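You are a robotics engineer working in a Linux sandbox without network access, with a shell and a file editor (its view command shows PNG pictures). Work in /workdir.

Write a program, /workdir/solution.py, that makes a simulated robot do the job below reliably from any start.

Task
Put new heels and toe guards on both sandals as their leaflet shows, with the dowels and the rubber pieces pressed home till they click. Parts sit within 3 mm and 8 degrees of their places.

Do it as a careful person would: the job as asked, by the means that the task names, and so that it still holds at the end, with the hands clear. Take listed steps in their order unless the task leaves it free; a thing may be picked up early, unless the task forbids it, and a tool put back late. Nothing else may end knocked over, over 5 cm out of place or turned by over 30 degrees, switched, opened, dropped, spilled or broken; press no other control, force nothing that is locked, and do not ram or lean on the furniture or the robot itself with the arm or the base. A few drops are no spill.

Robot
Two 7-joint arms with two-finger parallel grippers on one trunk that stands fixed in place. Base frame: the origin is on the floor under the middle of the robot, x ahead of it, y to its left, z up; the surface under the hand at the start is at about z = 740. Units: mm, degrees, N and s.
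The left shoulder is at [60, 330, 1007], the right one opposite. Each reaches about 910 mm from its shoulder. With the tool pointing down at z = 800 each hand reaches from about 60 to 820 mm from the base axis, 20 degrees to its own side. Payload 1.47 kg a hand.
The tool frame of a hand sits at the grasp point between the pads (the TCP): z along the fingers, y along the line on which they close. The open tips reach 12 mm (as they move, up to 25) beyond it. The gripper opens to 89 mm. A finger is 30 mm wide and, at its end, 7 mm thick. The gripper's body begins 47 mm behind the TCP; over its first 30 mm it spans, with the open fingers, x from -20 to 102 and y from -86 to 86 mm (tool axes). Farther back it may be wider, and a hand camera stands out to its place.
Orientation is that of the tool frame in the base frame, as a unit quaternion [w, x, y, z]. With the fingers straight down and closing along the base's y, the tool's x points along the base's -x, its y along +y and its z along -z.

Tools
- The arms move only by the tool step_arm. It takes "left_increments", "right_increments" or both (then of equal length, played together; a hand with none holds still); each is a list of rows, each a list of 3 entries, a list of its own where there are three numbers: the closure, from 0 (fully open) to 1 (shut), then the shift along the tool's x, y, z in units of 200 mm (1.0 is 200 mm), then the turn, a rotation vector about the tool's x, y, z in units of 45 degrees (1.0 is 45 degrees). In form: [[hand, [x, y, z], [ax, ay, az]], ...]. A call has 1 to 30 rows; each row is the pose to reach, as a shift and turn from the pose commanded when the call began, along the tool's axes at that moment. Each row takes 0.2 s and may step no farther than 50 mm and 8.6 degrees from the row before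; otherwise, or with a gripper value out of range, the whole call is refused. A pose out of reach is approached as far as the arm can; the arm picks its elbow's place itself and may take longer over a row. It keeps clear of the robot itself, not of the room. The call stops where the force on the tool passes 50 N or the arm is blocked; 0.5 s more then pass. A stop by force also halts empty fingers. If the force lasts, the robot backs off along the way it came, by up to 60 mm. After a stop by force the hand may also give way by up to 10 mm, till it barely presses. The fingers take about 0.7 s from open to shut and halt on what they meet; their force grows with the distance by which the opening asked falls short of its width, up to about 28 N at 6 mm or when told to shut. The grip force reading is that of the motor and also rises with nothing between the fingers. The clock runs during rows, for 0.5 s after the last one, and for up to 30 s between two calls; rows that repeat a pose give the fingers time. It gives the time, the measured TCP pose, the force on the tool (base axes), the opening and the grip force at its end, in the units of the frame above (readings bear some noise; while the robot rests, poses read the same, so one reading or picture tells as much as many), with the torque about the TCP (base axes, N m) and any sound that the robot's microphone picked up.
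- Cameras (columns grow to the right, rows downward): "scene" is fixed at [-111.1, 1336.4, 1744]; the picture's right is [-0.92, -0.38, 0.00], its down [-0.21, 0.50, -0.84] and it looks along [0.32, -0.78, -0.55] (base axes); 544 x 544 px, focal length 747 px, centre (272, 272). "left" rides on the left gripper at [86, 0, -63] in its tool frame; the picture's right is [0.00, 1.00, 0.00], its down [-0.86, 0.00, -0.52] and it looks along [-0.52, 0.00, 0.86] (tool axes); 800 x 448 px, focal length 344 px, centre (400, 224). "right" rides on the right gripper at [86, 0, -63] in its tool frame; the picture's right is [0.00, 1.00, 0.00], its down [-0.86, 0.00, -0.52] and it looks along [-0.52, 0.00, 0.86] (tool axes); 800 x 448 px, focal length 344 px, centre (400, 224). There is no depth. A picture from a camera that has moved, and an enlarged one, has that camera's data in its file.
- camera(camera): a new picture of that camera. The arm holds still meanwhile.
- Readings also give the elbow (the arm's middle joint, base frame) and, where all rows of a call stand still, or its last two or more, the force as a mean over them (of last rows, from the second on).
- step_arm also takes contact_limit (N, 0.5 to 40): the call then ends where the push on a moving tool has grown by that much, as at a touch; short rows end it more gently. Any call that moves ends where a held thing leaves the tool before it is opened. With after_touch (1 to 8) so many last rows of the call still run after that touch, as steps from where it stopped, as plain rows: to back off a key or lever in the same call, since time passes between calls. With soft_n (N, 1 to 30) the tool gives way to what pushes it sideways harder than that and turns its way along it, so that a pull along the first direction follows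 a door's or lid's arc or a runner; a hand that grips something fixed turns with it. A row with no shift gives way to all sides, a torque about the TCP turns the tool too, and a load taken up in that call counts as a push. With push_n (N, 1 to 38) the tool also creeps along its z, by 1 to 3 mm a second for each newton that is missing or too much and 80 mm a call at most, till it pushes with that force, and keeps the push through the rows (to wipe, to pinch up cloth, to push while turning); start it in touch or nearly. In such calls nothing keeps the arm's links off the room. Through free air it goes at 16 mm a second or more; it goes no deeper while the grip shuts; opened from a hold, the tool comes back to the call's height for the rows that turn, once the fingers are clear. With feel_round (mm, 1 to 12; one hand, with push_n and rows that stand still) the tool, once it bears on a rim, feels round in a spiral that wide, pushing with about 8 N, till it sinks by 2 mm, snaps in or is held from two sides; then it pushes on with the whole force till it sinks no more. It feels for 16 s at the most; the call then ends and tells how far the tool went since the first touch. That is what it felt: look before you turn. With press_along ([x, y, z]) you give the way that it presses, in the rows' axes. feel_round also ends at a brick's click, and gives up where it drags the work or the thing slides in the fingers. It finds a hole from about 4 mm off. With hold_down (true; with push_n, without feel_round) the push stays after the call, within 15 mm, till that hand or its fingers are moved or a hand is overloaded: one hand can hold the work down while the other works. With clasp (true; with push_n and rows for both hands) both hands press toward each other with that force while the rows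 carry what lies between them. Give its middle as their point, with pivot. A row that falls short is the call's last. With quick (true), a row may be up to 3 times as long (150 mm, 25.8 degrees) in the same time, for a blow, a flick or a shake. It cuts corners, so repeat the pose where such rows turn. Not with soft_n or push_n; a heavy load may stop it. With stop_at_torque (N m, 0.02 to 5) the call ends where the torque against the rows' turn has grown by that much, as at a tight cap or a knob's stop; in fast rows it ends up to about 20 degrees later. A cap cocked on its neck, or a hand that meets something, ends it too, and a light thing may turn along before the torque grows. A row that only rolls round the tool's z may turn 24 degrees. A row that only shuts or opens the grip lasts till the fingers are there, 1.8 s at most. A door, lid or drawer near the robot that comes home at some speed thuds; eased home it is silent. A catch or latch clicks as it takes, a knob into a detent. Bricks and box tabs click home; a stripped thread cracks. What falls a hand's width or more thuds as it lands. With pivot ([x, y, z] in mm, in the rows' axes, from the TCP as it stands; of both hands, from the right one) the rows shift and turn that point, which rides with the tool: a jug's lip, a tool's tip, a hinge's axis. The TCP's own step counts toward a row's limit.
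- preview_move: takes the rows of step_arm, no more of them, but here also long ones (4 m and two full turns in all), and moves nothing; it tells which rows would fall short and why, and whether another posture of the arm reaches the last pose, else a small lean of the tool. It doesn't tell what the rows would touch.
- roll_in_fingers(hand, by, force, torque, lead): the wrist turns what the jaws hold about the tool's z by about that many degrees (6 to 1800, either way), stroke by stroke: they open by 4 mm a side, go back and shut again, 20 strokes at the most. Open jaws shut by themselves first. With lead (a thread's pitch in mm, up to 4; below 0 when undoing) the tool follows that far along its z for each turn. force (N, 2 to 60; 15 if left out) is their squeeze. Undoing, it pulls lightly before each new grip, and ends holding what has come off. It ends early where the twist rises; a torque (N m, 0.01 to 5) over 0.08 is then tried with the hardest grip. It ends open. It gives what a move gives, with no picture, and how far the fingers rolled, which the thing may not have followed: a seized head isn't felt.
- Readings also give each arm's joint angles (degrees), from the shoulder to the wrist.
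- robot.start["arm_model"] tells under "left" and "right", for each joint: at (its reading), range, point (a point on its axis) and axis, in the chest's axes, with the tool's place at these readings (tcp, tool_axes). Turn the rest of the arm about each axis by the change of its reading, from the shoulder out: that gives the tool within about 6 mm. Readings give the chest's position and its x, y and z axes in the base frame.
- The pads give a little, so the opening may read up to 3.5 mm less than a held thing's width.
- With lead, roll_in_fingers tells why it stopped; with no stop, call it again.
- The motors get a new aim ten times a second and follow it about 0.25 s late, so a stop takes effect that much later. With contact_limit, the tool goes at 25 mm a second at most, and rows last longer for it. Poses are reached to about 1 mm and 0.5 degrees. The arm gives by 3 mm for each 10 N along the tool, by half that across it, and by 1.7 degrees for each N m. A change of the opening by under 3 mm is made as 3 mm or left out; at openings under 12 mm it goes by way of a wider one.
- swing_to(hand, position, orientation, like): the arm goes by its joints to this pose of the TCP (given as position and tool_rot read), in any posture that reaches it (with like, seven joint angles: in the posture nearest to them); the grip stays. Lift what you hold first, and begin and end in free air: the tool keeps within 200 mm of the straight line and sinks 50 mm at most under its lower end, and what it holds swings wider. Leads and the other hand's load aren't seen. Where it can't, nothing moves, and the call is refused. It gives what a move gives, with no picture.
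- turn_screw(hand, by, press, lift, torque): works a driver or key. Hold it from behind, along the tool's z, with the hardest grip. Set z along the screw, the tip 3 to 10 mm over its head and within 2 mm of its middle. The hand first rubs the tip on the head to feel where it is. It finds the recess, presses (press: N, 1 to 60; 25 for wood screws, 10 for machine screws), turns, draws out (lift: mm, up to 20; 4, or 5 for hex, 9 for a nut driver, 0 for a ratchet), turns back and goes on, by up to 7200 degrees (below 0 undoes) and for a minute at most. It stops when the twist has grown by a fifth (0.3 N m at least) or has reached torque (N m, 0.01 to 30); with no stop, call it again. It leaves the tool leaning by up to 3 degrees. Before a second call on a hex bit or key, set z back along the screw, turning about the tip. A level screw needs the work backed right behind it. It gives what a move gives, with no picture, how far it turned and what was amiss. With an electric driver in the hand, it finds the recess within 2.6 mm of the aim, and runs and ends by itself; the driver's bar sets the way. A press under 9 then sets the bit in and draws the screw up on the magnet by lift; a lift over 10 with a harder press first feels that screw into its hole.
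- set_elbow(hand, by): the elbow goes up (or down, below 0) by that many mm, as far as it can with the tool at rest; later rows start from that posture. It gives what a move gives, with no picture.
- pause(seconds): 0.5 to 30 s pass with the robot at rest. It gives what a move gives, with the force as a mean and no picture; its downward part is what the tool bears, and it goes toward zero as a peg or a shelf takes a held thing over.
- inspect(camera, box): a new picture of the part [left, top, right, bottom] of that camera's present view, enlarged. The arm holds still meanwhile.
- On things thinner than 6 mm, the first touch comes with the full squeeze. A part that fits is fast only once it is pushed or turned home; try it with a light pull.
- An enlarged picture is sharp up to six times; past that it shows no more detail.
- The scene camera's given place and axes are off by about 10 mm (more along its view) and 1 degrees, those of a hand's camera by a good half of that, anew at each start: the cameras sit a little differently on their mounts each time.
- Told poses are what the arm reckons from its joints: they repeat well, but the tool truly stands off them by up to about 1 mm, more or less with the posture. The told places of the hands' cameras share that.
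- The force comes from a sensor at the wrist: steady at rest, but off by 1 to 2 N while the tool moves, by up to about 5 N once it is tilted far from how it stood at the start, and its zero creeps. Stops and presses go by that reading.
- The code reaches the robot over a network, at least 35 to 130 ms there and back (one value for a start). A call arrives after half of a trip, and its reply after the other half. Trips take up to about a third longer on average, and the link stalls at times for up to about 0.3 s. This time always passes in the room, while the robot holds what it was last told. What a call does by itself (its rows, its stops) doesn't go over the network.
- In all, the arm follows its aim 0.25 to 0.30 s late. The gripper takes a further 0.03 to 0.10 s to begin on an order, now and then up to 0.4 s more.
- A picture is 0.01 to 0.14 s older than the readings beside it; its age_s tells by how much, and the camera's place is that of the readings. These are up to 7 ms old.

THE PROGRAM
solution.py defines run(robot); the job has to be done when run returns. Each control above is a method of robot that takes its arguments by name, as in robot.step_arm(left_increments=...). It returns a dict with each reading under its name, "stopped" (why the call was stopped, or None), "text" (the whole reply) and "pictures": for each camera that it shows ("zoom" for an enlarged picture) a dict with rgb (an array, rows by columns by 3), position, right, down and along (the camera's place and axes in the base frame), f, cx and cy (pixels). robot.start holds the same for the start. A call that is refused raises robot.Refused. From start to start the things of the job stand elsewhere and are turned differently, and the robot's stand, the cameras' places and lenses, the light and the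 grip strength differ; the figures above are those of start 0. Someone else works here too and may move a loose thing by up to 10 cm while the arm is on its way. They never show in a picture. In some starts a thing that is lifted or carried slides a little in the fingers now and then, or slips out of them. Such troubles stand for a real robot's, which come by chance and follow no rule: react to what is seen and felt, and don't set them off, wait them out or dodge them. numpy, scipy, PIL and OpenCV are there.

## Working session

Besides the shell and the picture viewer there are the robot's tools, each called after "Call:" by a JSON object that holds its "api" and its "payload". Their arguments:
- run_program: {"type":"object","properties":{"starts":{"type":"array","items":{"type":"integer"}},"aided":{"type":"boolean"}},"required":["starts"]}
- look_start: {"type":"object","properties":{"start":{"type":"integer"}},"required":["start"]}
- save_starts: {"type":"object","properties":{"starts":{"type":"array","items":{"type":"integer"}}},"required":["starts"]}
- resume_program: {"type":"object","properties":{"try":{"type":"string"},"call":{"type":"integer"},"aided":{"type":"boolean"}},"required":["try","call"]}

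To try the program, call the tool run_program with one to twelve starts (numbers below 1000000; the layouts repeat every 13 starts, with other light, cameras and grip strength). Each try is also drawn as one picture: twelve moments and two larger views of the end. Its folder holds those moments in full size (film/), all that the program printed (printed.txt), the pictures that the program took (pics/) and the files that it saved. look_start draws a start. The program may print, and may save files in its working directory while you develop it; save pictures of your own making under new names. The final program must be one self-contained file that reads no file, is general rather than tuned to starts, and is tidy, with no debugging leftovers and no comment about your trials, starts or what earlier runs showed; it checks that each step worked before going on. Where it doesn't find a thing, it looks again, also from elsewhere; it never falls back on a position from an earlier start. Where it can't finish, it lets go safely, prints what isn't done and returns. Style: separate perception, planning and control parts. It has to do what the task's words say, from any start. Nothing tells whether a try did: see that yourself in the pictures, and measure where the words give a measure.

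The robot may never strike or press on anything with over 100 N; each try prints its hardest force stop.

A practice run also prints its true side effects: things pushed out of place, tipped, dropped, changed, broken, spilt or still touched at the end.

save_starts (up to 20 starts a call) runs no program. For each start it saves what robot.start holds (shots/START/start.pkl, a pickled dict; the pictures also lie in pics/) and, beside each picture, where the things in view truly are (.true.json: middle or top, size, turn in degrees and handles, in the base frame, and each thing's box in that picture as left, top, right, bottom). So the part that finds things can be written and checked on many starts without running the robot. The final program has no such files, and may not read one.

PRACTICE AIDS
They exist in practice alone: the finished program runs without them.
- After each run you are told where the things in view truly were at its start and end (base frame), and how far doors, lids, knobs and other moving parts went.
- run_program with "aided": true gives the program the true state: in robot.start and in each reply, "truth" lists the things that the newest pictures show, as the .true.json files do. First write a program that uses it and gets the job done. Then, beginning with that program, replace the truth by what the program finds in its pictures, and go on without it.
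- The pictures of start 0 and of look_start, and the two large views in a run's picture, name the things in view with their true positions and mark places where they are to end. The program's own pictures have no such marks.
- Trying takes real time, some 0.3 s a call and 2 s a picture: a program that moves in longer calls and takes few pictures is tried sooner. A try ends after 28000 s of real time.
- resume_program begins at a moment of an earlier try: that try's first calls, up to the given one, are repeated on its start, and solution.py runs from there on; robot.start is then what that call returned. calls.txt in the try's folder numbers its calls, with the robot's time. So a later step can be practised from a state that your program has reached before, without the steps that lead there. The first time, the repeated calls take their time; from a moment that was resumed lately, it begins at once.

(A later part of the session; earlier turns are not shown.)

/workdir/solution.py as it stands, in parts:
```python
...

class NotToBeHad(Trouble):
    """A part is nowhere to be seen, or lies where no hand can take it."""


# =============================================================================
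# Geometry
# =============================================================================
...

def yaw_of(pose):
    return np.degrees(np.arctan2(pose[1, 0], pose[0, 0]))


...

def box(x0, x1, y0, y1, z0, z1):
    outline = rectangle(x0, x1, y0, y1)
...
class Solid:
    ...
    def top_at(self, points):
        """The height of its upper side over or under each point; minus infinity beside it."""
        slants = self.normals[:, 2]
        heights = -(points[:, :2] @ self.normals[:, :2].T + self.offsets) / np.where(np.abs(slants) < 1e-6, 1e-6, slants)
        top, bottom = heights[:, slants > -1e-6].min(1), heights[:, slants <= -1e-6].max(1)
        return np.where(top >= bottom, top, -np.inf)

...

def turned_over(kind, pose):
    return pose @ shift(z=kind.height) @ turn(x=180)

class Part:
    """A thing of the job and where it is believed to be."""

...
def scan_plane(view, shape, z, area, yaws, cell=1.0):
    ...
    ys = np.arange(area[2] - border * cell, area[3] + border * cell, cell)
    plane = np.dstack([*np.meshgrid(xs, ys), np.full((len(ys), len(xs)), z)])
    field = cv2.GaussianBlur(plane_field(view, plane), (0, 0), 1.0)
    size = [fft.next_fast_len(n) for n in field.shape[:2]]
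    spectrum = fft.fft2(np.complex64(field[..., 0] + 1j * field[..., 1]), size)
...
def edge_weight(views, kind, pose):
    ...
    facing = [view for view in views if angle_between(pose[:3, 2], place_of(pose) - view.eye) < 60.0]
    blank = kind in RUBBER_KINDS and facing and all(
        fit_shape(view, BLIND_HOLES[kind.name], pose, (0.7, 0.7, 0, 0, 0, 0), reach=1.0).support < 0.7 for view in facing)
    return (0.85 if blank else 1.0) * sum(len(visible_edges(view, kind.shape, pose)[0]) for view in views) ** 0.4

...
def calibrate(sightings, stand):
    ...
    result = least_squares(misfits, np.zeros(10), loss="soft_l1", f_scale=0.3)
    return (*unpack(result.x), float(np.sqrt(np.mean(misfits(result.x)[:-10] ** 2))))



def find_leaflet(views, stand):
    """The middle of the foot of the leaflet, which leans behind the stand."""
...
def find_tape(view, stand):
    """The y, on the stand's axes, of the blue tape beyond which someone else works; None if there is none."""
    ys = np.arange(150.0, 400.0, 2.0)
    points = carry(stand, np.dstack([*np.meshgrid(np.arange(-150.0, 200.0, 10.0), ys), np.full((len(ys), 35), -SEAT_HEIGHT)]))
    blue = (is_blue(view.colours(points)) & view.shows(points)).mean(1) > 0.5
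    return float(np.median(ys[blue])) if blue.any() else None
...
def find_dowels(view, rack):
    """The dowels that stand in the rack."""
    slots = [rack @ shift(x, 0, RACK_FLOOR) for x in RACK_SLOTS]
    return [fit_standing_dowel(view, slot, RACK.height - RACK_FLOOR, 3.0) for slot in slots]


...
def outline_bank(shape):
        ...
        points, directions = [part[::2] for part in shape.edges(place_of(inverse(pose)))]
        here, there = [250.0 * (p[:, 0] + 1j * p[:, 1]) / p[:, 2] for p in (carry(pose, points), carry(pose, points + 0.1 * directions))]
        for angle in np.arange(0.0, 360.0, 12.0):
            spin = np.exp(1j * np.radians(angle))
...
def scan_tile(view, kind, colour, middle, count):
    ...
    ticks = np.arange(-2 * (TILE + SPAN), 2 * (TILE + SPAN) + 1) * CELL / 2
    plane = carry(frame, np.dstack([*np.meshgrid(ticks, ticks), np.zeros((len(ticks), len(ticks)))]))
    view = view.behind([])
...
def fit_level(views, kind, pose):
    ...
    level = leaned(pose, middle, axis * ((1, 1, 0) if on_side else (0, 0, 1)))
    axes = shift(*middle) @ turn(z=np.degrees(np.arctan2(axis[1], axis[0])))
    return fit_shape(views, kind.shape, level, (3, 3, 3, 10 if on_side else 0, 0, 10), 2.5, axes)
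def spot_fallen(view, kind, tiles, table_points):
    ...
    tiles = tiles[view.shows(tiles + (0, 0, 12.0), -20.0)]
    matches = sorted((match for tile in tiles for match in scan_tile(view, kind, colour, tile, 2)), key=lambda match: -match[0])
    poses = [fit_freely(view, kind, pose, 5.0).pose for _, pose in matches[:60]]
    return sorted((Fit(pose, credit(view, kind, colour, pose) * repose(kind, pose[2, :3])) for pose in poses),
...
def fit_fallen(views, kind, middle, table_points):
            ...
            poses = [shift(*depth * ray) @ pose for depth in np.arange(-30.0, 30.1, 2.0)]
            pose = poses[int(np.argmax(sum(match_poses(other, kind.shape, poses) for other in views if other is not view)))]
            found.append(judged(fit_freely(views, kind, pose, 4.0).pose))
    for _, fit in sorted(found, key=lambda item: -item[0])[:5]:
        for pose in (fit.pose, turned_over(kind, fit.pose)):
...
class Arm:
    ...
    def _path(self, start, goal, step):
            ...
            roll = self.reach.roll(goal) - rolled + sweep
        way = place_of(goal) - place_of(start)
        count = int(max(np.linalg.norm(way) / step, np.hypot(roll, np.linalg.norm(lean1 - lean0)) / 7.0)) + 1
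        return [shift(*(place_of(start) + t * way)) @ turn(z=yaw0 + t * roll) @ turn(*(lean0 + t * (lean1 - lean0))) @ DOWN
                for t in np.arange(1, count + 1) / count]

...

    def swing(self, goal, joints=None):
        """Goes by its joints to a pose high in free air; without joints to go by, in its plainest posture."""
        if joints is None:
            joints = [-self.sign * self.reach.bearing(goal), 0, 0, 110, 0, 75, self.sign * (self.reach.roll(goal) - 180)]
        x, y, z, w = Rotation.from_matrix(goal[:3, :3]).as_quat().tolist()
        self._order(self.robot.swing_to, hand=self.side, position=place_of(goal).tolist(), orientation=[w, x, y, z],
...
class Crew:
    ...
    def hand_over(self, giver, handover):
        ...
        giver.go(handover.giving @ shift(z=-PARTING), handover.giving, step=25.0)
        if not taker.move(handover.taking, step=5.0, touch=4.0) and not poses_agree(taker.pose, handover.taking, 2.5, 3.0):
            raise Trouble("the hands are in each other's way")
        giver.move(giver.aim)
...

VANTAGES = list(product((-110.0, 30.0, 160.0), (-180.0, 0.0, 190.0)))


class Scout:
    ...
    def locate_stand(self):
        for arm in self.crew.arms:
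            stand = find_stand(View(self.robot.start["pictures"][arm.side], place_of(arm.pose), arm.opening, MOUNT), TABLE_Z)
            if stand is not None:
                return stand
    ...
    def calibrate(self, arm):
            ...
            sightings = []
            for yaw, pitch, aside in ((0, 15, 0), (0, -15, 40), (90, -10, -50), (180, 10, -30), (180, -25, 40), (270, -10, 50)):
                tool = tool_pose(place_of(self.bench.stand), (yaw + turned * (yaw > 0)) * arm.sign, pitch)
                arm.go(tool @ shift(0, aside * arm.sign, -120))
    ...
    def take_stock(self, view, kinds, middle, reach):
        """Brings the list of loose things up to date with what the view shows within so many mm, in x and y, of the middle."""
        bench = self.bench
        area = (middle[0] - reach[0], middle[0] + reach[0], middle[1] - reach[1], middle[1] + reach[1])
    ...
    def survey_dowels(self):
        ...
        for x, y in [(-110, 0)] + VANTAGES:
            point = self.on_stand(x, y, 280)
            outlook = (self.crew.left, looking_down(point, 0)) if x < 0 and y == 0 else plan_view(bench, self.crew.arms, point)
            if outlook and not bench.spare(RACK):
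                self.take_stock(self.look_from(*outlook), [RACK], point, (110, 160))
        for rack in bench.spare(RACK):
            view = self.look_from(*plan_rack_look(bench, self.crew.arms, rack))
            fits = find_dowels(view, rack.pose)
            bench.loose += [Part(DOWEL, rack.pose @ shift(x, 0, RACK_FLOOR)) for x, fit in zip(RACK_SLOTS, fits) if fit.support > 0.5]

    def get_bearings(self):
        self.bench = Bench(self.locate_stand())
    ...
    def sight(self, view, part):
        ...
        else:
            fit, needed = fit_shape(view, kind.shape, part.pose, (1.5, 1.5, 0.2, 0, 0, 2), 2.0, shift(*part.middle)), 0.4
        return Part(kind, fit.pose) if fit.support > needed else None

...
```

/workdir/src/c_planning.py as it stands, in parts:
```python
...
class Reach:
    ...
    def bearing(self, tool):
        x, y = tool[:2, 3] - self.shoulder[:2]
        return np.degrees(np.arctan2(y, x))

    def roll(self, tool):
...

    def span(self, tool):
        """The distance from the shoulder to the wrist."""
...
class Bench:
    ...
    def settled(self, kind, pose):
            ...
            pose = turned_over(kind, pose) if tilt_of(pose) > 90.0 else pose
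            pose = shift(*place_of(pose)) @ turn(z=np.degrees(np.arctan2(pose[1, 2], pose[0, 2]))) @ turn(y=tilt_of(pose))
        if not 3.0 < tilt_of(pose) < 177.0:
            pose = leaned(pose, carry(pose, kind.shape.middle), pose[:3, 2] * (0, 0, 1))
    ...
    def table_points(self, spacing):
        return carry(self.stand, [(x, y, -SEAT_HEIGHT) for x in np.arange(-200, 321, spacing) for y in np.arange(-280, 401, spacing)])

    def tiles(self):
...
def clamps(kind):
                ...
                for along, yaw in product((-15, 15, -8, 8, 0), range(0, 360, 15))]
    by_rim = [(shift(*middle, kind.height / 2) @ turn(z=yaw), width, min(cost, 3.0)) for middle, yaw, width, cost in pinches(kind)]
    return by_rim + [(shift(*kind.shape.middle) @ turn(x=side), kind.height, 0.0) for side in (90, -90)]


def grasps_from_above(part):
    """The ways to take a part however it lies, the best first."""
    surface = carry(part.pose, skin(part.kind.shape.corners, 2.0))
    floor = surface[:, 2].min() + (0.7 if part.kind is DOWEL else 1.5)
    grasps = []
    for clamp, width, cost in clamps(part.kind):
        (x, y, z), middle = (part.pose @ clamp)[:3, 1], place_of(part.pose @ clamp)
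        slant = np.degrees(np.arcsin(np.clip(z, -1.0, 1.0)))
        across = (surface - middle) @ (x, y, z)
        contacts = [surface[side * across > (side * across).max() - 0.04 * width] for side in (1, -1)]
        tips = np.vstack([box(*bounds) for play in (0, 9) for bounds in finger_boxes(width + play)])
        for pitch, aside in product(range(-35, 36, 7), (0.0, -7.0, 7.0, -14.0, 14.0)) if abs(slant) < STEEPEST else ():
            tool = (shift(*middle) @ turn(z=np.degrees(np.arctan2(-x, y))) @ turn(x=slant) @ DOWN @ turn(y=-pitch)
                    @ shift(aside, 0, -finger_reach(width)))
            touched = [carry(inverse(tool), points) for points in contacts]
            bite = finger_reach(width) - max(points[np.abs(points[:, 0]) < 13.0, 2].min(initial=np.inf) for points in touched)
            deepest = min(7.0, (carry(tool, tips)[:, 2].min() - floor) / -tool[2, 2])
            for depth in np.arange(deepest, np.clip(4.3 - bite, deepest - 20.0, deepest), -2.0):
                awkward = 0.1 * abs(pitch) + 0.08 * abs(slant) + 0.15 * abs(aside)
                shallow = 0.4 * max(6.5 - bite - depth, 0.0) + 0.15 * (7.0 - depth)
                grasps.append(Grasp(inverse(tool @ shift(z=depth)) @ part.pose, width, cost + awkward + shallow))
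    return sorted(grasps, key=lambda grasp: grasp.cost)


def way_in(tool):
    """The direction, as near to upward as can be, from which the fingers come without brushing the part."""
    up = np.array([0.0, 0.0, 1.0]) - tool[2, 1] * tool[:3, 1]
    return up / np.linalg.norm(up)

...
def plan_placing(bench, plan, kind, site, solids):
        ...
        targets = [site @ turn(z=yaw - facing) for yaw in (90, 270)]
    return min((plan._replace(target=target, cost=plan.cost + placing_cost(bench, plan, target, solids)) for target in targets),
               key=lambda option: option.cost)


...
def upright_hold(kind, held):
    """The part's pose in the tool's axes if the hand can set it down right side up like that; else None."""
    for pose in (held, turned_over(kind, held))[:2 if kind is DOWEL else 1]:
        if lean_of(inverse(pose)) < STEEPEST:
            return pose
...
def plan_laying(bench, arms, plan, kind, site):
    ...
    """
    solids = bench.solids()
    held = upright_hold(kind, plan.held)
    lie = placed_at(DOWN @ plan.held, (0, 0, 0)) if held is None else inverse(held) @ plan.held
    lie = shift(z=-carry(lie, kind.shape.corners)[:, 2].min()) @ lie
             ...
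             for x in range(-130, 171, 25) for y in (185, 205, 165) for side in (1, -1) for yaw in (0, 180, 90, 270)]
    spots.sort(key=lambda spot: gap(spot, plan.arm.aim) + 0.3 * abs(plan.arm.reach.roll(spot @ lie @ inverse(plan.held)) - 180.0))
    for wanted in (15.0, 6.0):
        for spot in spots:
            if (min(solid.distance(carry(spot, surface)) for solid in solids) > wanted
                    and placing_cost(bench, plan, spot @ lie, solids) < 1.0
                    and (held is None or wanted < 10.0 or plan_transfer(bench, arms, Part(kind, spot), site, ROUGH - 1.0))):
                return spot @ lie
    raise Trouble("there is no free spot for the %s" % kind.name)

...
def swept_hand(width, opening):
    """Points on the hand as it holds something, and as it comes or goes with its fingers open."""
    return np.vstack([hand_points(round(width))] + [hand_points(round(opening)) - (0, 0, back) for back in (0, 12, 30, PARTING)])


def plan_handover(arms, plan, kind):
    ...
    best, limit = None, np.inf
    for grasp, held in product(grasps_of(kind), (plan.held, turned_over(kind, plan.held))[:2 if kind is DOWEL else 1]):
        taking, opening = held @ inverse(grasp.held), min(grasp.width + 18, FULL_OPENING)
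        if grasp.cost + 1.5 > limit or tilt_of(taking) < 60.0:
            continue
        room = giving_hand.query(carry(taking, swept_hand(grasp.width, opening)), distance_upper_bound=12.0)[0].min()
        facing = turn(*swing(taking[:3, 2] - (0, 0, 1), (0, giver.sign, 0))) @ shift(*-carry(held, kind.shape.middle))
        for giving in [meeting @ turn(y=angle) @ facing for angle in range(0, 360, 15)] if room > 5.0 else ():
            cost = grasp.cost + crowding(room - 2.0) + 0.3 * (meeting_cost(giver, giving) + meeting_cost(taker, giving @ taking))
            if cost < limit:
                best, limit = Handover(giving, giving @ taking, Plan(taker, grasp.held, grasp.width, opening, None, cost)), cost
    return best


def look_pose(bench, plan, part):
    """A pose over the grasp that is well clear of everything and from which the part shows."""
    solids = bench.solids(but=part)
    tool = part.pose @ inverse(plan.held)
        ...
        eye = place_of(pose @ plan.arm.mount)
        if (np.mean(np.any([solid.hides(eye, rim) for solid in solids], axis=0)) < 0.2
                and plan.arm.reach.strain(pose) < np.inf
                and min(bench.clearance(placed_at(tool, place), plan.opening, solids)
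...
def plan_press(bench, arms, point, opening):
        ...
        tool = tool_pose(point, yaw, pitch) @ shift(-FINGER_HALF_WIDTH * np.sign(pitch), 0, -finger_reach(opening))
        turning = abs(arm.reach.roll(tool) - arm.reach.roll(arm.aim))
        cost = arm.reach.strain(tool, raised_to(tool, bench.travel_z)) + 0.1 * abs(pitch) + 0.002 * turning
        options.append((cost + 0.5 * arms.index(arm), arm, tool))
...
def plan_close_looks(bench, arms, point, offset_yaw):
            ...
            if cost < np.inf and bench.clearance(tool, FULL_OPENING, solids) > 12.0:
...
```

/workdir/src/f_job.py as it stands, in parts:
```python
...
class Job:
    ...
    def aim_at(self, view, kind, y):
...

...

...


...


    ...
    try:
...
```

```bash
cd /workdir && cat > sub.py <<'E'
import glob
def sub(a,b):
    hits=[p for p in glob.glob('/workdir/src/*.py') if a in open(p).read()]
    assert len(hits)==1,(a,hits); s=open(hits[0]).read(); assert s.count(a)==1,(a,s.count(a)); open(hits[0],'w').write(s.replace(a,b))
E
python3 - <<'E'
from sub import sub
sub('''        slants = self.normals[:, 2]
        heights = -(points[:, :2] @ self.normals[:, :2].T + self.offsets) / np.where(np.abs(slants) < 1e-6, 1e-6, slants)
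        top, bottom = heights[:, slants > -1e-6].min(1), heights[:, slants <= -1e-6].max(1)
''','''        slants = np.where(np.abs(self.normals[:, 2]) < 1e-6, 1e-6, self.normals[:, 2])
        heights = -(points[:, :2] @ self.normals[:, :2].T + self.offsets) / slants
        top, bottom = heights[:, slants > 0].min(1), heights[:, slants < 0].max(1)
''')
sub('''    blank = kind in RUBBER_KINDS and facing and all(
        fit_shape(view, BLIND_HOLES[kind.name], pose, (0.7, 0.7, 0, 0, 0, 0), reach=1.0).support < 0.7 for view in facing)
''','''    holes = [fit_shape(view, BLIND_HOLES[kind.name], pose, (0.7, 0.7, 0, 0, 0, 0), reach=1.0)
             for view in facing if kind in RUBBER_KINDS]
    blank = holes and all(fit.support < 0.7 for fit in holes)
''')
sub('''    ys = np.arange(150.0, 400.0, 2.0)
    points = carry(stand, np.dstack([*np.meshgrid(np.arange(-150.0, 200.0, 10.0), ys), np.full((len(ys), 35), -SEAT_HEIGHT)]))
''','''    ys = np.arange(150.0, 400.0, 2.0)
    points = carry(stand, grid(np.arange(-150.0, 200.0, 10.0), ys, -SEAT_HEIGHT))
''')
sub('''def box(x0, x1, y0, y1, z0, z1):''','''def grid(xs, ys, z):
    """Level points, as an array [y, x, 3]."""
    return np.dstack([*np.meshgrid(xs, ys), np.full((len(ys), len(xs)), z)])


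def box(x0, x1, y0, y1, z0, z1):''')
sub('''    plane = np.dstack([*np.meshgrid(xs, ys), np.full((len(ys), len(xs)), z)])
    field = cv2.GaussianBlur(plane_field(view, plane), (0, 0), 1.0)
''','''    field = cv2.GaussianBlur(plane_field(view, grid(xs, ys, z)), (0, 0), 1.0)
''')
sub('''np.dstack([*np.meshgrid(ticks, ticks), np.zeros((len(ticks), len(ticks)))]))''','''grid(ticks, ticks, 0.0))''')
sub('''        here, there = [250.0 * (p[:, 0] + 1j * p[:, 1]) / p[:, 2] for p in (carry(pose, points), carry(pose, points + 0.1 * directions))]
''','''        rays = carry(pose, [points, points + 0.1 * directions])
        here, there = 250.0 * (rays[..., 0] + 1j * rays[..., 1]) / rays[..., 2]
''')
sub('''    matches = sorted((match for tile in tiles for match in scan_tile(view, kind, colour, tile, 2)), key=lambda match: -match[0])
''','''    matches = [match for tile in tiles for match in scan_tile(view, kind, colour, tile, 2)]
    matches.sort(key=lambda match: -match[0])
''')
sub('''            pose = poses[int(np.argmax(sum(match_poses(other, kind.shape, poses) for other in views if other is not view)))]
            found.append(judged(fit_freely(views, kind, pose, 4.0).pose))
''','''            scores = sum(match_poses(other, kind.shape, poses) for other in views if other is not view)
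            found.append(judged(fit_freely(views, kind, poses[int(np.argmax(scores))], 4.0).pose))
''')
sub('''            pose = shift(*place_of(pose)) @ turn(z=np.degrees(np.arctan2(pose[1, 2], pose[0, 2]))) @ turn(y=tilt_of(pose))
''','''            pose = shift(*place_of(pose)) @ turn(z=azimuth(pose[:3, 2])) @ turn(y=tilt_of(pose))
''')
sub('''def yaw_of(pose):
    return np.degrees(np.arctan2(pose[1, 0], pose[0, 0]))
''','''def azimuth(direction):
    return np.degrees(np.arctan2(direction[1], direction[0]))


def yaw_of(pose):
    return azimuth(pose[:3, 0])
''')
sub('''turn(z=np.degrees(np.arctan2(axis[1], axis[0])))''','''turn(z=azimuth(axis))''')
sub('''        x, y = tool[:2, 3] - self.shoulder[:2]
        return np.degrees(np.arctan2(y, x))
''','''        return azimuth(place_of(tool) - self.shoulder)
''')
sub('''        across = tops[0] - tops[1]
        pose = shift(*np.mean(tops, 0)[:2], site[2, 3]) @ turn(z=np.degrees(np.arctan2(-across[0], across[1])))
''','''        pose = shift(*np.mean(tops, 0)[:2], site[2, 3]) @ turn(z=azimuth(tops[0] - tops[1]) - 90.0)
''')
sub('''        return carry(self.stand, [(x, y, -SEAT_HEIGHT) for x in np.arange(-200, 321, spacing) for y in np.arange(-280, 401, spacing)])
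''','''        points = grid(np.arange(-200, 321, spacing), np.arange(-280, 401, spacing), -SEAT_HEIGHT)
        return carry(self.stand, points.reshape(-1, 3))
''')
sub('''    by_rim = [(shift(*middle, kind.height / 2) @ turn(z=yaw), width, min(cost, 3.0)) for middle, yaw, width, cost in pinches(kind)]
''','''    by_rim = [(shift(*middle, kind.height / 2) @ turn(z=yaw), width, min(cost, 3.0))
              for middle, yaw, width, cost in pinches(kind)]
''')
s=open('src/c_planning.py').read()
a=s.index('def grasps_from_above'); b=s.index('def way_in')
s=s[:a]+'''def grasps_from_above(part):
    """The ways to take a part however it lies, the best first."""
    surface = carry(part.pose, skin(part.kind.shape.corners, 2.0))
    floor = surface[:, 2].min() + (0.7 if part.kind is DOWEL else 1.5)
    grasps = []
    for clamp, width, cost in clamps(part.kind):
        closing, middle = (part.pose @ clamp)[:3, 1], place_of(part.pose @ clamp)
        slant = 90.0 - angle_between(closing, (0, 0, 1))
        if abs(slant) >= STEEPEST:
            continue
        upright = shift(*middle) @ turn(z=azimuth(closing) - 90.0) @ turn(x=slant) @ DOWN
        across = (surface - middle) @ closing
        contacts = [surface[side * across > (side * across).max() - 0.04 * width] for side in (1, -1)]
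        tips = np.vstack([box(*bounds) for play in (0, 9) for bounds in finger_boxes(width + play)])
        for pitch, aside in product(range(-35, 36, 7), (0.0, -7.0, 7.0, -14.0, 14.0)):
            tool = upright @ turn(y=-pitch) @ shift(aside, 0, -finger_reach(width))
            touched = [carry(inverse(tool), points) for points in contacts]
            nearest = max(points[np.abs(points[:, 0]) < 13.0, 2].min(initial=np.inf) for points in touched)
            bite = finger_reach(width) - nearest
            deepest = min(7.0, (carry(tool, tips)[:, 2].min() - floor) / -tool[2, 2])
            for depth in np.arange(deepest, np.clip(4.3 - bite, deepest - 20.0, deepest), -2.0):
                awkward = 0.1 * abs(pitch) + 0.08 * abs(slant) + 0.15 * abs(aside)
                shallow = 0.4 * max(6.5 - bite - depth, 0.0) + 0.15 * (7.0 - depth)
                grasps.append(Grasp(inverse(tool @ shift(z=depth)) @ part.pose, width, cost + awkward + shallow))
    return sorted(grasps, key=lambda grasp: grasp.cost)


'''+s[b:]
open('src/c_planning.py','w').write(s)
sub('''    return min((plan._replace(target=target, cost=plan.cost + placing_cost(bench, plan, target, solids)) for target in targets),
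               key=lambda option: option.cost)
''','''    costs = [plan.cost + placing_cost(bench, plan, target, solids) for target in targets]
    return plan._replace(target=targets[int(np.argmin(costs))], cost=min(costs))
''')
sub('''    solids = bench.solids()
    held = upright_hold(kind, plan.held)
''','''    def effort(spot):
        return gap(spot, plan.arm.aim) + 0.3 * abs(plan.arm.reach.roll(spot @ lie @ inverse(plan.held)) - 180.0)

    def is_handy(spot):
        return held is None or plan_transfer(bench, arms, Part(kind, spot), site, ROUGH - 1.0) is not None

    solids = bench.solids()
    held = upright_hold(kind, plan.held)
''')
sub('''    spots.sort(key=lambda spot: gap(spot, plan.arm.aim) + 0.3 * abs(plan.arm.reach.roll(spot @ lie @ inverse(plan.held)) - 180.0))
    for wanted in (15.0, 6.0):
        for spot in spots:
            if (min(solid.distance(carry(spot, surface)) for solid in solids) > wanted
                    and placing_cost(bench, plan, spot @ lie, solids) < 1.0
                    and (held is None or wanted < 10.0 or plan_transfer(bench, arms, Part(kind, spot), site, ROUGH - 1.0))):
                return spot @ lie
''','''    for choosy, spot in product((True, False), sorted(spots, key=effort)):
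        if (min(solid.distance(carry(spot, surface)) for solid in solids) > (15.0 if choosy else 6.0)
                and placing_cost(bench, plan, spot @ lie, solids) < 1.0 and (not choosy or is_handy(spot))):
            return spot @ lie
''')
sub('''    return np.vstack([hand_points(round(width))] + [hand_points(round(opening)) - (0, 0, back) for back in (0, 12, 30, PARTING)])
''','''    on_its_way = [hand_points(round(opening)) - (0, 0, back) for back in (0, 12, 30, PARTING)]
    return np.vstack([hand_points(round(width))] + on_its_way)
''')
sub('''    for grasp, held in product(grasps_of(kind), (plan.held, turned_over(kind, plan.held))[:2 if kind is DOWEL else 1]):
''','''    for grasp, held in product(grasps_of(kind), same_poses(kind, plan.held)):
''')
sub('''    for pose in (held, turned_over(kind, held))[:2 if kind is DOWEL else 1]:
''','''    for pose in same_poses(kind, held):
''')
sub('''class Part:
''','''def same_poses(kind, pose):
    """The poses that are as good as this one: a dowel's two ends are alike."""
    return [pose, turned_over(kind, pose)] if kind is DOWEL else [pose]


class Part:
''')
sub('''        room = giving_hand.query(carry(taking, swept_hand(grasp.width, opening)), distance_upper_bound=12.0)[0].min()
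        facing = turn(*swing(taking[:3, 2] - (0, 0, 1), (0, giver.sign, 0))) @ shift(*-carry(held, kind.shape.middle))
        for giving in [meeting @ turn(y=angle) @ facing for angle in range(0, 360, 15)] if room > 5.0 else ():
            cost = grasp.cost + crowding(room - 2.0) + 0.3 * (meeting_cost(giver, giving) + meeting_cost(taker, giving @ taking))
            if cost < limit:
                best, limit = Handover(giving, giving @ taking, Plan(taker, grasp.held, grasp.width, opening, None, cost)), cost
''','''        room = giving_hand.query(carry(taking, swept_hand(grasp.width, opening)), distance_upper_bound=12.0)[0].min()
        if room <= 5.0:
            continue
        facing = turn(*swing(taking[:3, 2] - (0, 0, 1), (0, giver.sign, 0))) @ shift(*-carry(held, kind.shape.middle))
        for angle in range(0, 360, 15):
            giving = meeting @ turn(y=angle) @ facing
            strain = meeting_cost(giver, giving) + meeting_cost(taker, giving @ taking)
            cost = grasp.cost + crowding(room - 2.0) + 0.3 * strain
            if cost < limit:
                best = Handover(giving, giving @ taking, Plan(taker, grasp.held, grasp.width, opening, None, cost))
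                limit = cost
''')
sub('''                options.append((cost + 8.0 * np.any([solid.hides(eye, rim) for solid in solids], axis=0).mean(), eye, tool))
''','''                options.append((cost + 8.0 * hidden_share(rim, eye, solids), eye, tool))
''')
sub('''        if (np.mean(np.any([solid.hides(eye, rim) for solid in solids], axis=0)) < 0.2
''','''        if (hidden_share(rim, eye, solids) < 0.2
''')
sub('''def look_pose(bench, plan, part):''','''def hidden_share(points, eye, solids):
    return np.any([solid.hides(eye, points) for solid in solids], axis=0).mean()


def look_pose(bench, plan, part):''')
sub('''            turning = abs(arm.reach.roll(tool) - arm.reach.roll(arm.aim)) + abs(arm.reach.roll(other) - arm.reach.roll(tool))
''','''            turning = arm.reach.turning(arm.aim, tool) + arm.reach.turning(tool, other)
''')
sub('''        turning = abs(arm.reach.roll(tool) - arm.reach.roll(arm.aim))
        cost = arm.reach.strain(tool, raised_to''','''        turning = arm.reach.turning(arm.aim, tool)
        cost = arm.reach.strain(tool, raised_to''')
sub('''        turning = abs(arm.reach.roll(tool) - arm.reach.roll(arm.aim))
''','''        turning = arm.reach.turning(arm.aim, tool)
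''')
sub('''    def span(self, tool):''','''    def turning(self, start, goal):
        return abs(self.roll(goal) - self.roll(start))

    def span(self, tool):''')
sub('''        way = place_of(goal) - place_of(start)
        count = int(max(np.linalg.norm(way) / step, np.hypot(roll, np.linalg.norm(lean1 - lean0)) / 7.0)) + 1
        return [shift(*(place_of(start) + t * way)) @ turn(z=yaw0 + t * roll) @ turn(*(lean0 + t * (lean1 - lean0))) @ DOWN
''','''        way, tipping = place_of(goal) - place_of(start), lean1 - lean0
        count = int(max(np.linalg.norm(way) / step, np.hypot(roll, np.linalg.norm(tipping)) / 7.0)) + 1
        return [shift(*(place_of(start) + t * way)) @ turn(z=yaw0 + t * roll) @ turn(*(lean0 + t * tipping)) @ DOWN
''')
sub('''    def swing(self, goal, joints=None):
        """Goes by its joints to a pose high in free air; without joints to go by, in its plainest posture."""
        if joints is None:
            joints = [-self.sign * self.reach.bearing(goal), 0, 0, 110, 0, 75, self.sign * (self.reach.roll(goal) - 180)]
''','''    def swing(self, goal):
        """Goes by its joints to a pose high in free air, in its plainest posture."""
        joints = [-self.sign * self.reach.bearing(goal), 0, 0, 110, 0, 75, self.sign * (self.reach.roll(goal) - 180)]
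''')
sub('''        if not taker.move(handover.taking, step=5.0, touch=4.0) and not poses_agree(taker.pose, handover.taking, 2.5, 3.0):
''','''        arrived = taker.move(handover.taking, step=5.0, touch=4.0)
        if not (arrived or poses_agree(taker.pose, handover.taking, 2.5, 3.0)):
''')
sub('''            stand = find_stand(View(self.robot.start["pictures"][arm.side], place_of(arm.pose), arm.opening, MOUNT), TABLE_Z)
''','''            view = View(self.robot.start["pictures"][arm.side], place_of(arm.pose), arm.opening, MOUNT)
            stand = find_stand(view, TABLE_Z)
''')
sub('''            for yaw, pitch, aside in ((0, 15, 0), (0, -15, 40), (90, -10, -50), (180, 10, -30), (180, -25, 40), (270, -10, 50)):
''','''            for yaw, pitch, aside in ROUND_VIEWS:
''')
sub('''VANTAGES = list(product((-110.0, 30.0, 160.0), (-180.0, 0.0, 190.0)))
''','''VANTAGES = list(product((-110.0, 30.0, 160.0), (-180.0, 0.0, 190.0)))  # on the stand's axes
ROUND_VIEWS = ((0, 15, 0), (0, -15, 40), (90, -10, -50), (180, 10, -30), (180, -25, 40), (270, -10, 50))
''')
sub('''        """Brings the list of loose things up to date with what the view shows within so many mm, in x and y, of the middle."""
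''','''        """Brings the list of loose things up to date for the area that reaches so far in x and y from the middle."""
''')
sub('''            point = self.on_stand(x, y, 280)
            outlook = (self.crew.left, looking_down(point, 0)) if x < 0 and y == 0 else plan_view(bench, self.crew.arms, point)
            if outlook and not bench.spare(RACK):
                self.take_stock(self.look_from(*outlook), [RACK], point, (110, 160))
''','''            point = self.on_stand(x, y, 280)
            if x < 0 and y == 0:
                outlook = self.crew.left, looking_down(point, 0)
            else:
                outlook = plan_view(bench, self.crew.arms, point)
            if outlook:
                self.take_stock(self.look_from(*outlook), [RACK], point, (110, 160))
            if bench.spare(RACK):
                break
''')
sub('''            bench.loose += [Part(DOWEL, rack.pose @ shift(x, 0, RACK_FLOOR)) for x, fit in zip(RACK_SLOTS, fits) if fit.support > 0.5]
''','''            bench.loose += [Part(DOWEL, slot) for slot, fit in zip(slots_of(rack.pose), fits) if fit.support > 0.5]
''')
sub('''    """The dowels that stand in the rack."""
    slots = [rack @ shift(x, 0, RACK_FLOOR) for x in RACK_SLOTS]
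    return [fit_standing_dowel(view, slot, RACK.height - RACK_FLOOR, 3.0) for slot in slots]
''','''    """For each slot of the rack, the fit of a dowel that stands in it."""
    return [fit_standing_dowel(view, slot, RACK.height - RACK_FLOOR, 3.0) for slot in slots_of(rack)]
''')
sub('''def turned_over(kind, pose):''','''def slots_of(rack):
    return [rack @ shift(x, 0, RACK_FLOOR) for x in RACK_SLOTS]


def turned_over(kind, pose):''')
sub('''            fit, needed = fit_shape(view, kind.shape, part.pose, (1.5, 1.5, 0.2, 0, 0, 2), 2.0, shift(*part.middle)), 0.4
''','''            level = shift(*part.middle)
            fit, needed = fit_shape(view, kind.shape, part.pose, (1.5, 1.5, 0.2, 0, 0, 2), 2.0, level), 0.4
''')
sub('''key=lambda fit: fit.support, default=Fit(site, 0.0))''','''key=lambda fit: fit.support, default=NO_FIT)''')
sub('''    return (*unpack(result.x), float(np.sqrt(np.mean(misfits(result.x)[:-10] ** 2))))



''','''    return (*unpack(result.x), float(np.sqrt(np.mean(misfits(result.x)[:-10] ** 2))))


''')
sub('''            except Trouble as trouble:
                note("TROUBLE", repr(trouble))
''','''            except SETBACKS as trouble:
                note("TROUBLE", repr(trouble))
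''')
sub('''class NotToBeHad(Trouble):
    """A part is nowhere to be seen, or lies where no hand can take it."""
''','''class NotToBeHad(Trouble):
    """A part is nowhere to be seen, or lies where no hand can take it."""


SETBACKS = (Trouble, ValueError)  # the latter comes of a fit or a plan that has too little to go by
''')
s=open('src/f_job.py').read()
a=s.index('    def withdraw(self)')
s=s[:a]+'''    def withdraw(self):
        """Leaves the hands empty and clear of everything."""
        steps = [] if self.bench is None else [partial(self.clear_hands, self.bench.stand)]
        for step in steps + [partial(self.crew.park, arm) for arm in self.crew.arms]:
            try:
                step()
            except SETBACKS as trouble:
                print(trouble)


def name_of(kind, y):
    return "%s on the %s sandal" % (kind.name, "left" if y > 0 else "right")


def has_to_wait(kind, y, left_over):
    """Tells whether something that belongs under the part is not on yet."""
    earlier = left_over[:left_over.index((kind, y))]
    return kind in HEEL_KINDS and any(other_y * y > 0 for _, other_y in earlier)


def run(robot):
    job = Job(robot)
    left_over = list(STEPS)
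    try:
        job.scout.get_bearings()
        for kind, y in STEPS:
            checkpoint(job)
            if not has_to_wait(kind, y, left_over) and job.fit(kind, y):
                left_over.remove((kind, y))
    except SETBACKS as trouble:
        print(trouble)
    job.withdraw()
    print("Not done: " + ", ".join(name_of(*step) for step in left_over) if left_over else "All parts are on.")
'''
open('src/f_job.py','w').write(s)
E
python3 build.py; awk 'length>120{print FNR": "$0}' solution.py; cat > lint.py <<'E'
import ast,re,sys
s=open('/workdir/solution.py').read(); t=ast.parse(s)
names=set()
for n in ast.walk(t):
    if isinstance(n,(ast.FunctionDef,ast.ClassDef)): names.add(n.name)
    elif isinstance(n,ast.Name) and isinstance(n.ctx,ast.Store): names.add(n.id)
    elif isinstance(n,ast.alias): names.add(n.asname or n.name)
    elif isinstance(n,ast.arg): names.add(n.arg)
    elif isinstance(n,ast.Attribute) and isinstance(n.ctx,ast.Store): names.add(n.attr)
print('once:',[n for n in names if len(re.findall(r'\b%s\b'%n,s))<2])
import builtins
g={n.id for top in t.body for n in ast.walk(top) if isinstance(top,(ast.Assign,)) and isinstance(n,ast.Name)}|{top.name for top in t.body if hasattr(top,'name')}|{(a.asname or a.name) for top in t.body if isinstance(top,(ast.Import,ast.ImportFrom)) for a in top.names}|set(dir(builtins))
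for f in [n for top in t.body for n in ([top] if isinstance(top,ast.FunctionDef) else top.body if isinstance(top,ast.ClassDef) else []) if isinstance(n,ast.FunctionDef)]:
    st={n.id for n in ast.walk(f) if isinstance(n,ast.Name) and isinstance(n.ctx,ast.Store)}|{n.arg for n in ast.walk(f) if isinstance(n,ast.arg)}|{n.name for n in ast.walk(f) if isinstance(n,(ast.FunctionDef,ast.ExceptHandler)) and n is not f}
    ld={n.id for n in ast.walk(f) if isinstance(n,ast.Name) and isinstance(n.ctx,ast.Load)}
    un=st-ld-{'_','self',None}; ud=ld-st-g
    if un or ud: print(f.name,'unused',un,'undefined',ud)
E
python3 lint.py
```

```text
2241 lines
once: []
```

```bash
cd /workdir && grep -n "\.swing(" solution.py; python3 build.py dev ex/forced2.py >/dev/null; python3 - <<'E'
from t34 import *
r,js=thaw('025_start6',504); j=js[504]; b=j.bench
vs=[r.view(i).behind(b.solids()) for i in (87,88)]
f=fit_fallen(vs,GUARD,np.array([421,-179,836.]),b.table_points(15.)); part=b.settled(GUARD,f.pose); b.loose.append(part)
show(b,j.crew.arms,part)
print(len(spot_fallen(r.view(86).behind(b.solids()),GUARD,b.tiles(),b.table_points(15.))))
r,js=thaw('025_start2',113); j=js[113]; b=j.bench
part=[p for p in b.loose if p.kind is DOWEL and not b.is_ready(p)][0]
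show(b,j.crew.arms,part); plan=plan_rescue(b,j.crew.arms,part); h=plan_handover(j.crew.arms,plan,DOWEL); print(h.plan.cost)
print(six(plan_laying(b,j.crew.arms,plan,DOWEL,b.site(DOWEL,49))))
print(find_tape(r.view(15),b.stand),b.tape)
E
python3 build.py; cp solution.py old/final_026.py
```

```text
1582:            self.swing(self.aloft(goal))
left (np.float64(8.787582178434693), array([-19.41,  -6.73,   0.  ])) 51.72379701511739 67.72379701511738 9.879859686384505 [  13.64   -1.58   26.77   12.56 -143.51   -4.08] True 6s
14
right (np.float64(-32.344430045406334), array([-0., -0.,  0.])) 10.0 26.0 3.949378805163997 [ -1.    0.   20.7  -0.  -90.   -0. ] False 1s
0.9301651089551436
[ 399.65 -215.1   744.78 -127.27    0.02  127.27]
266.0 266.0
2241 lines
```

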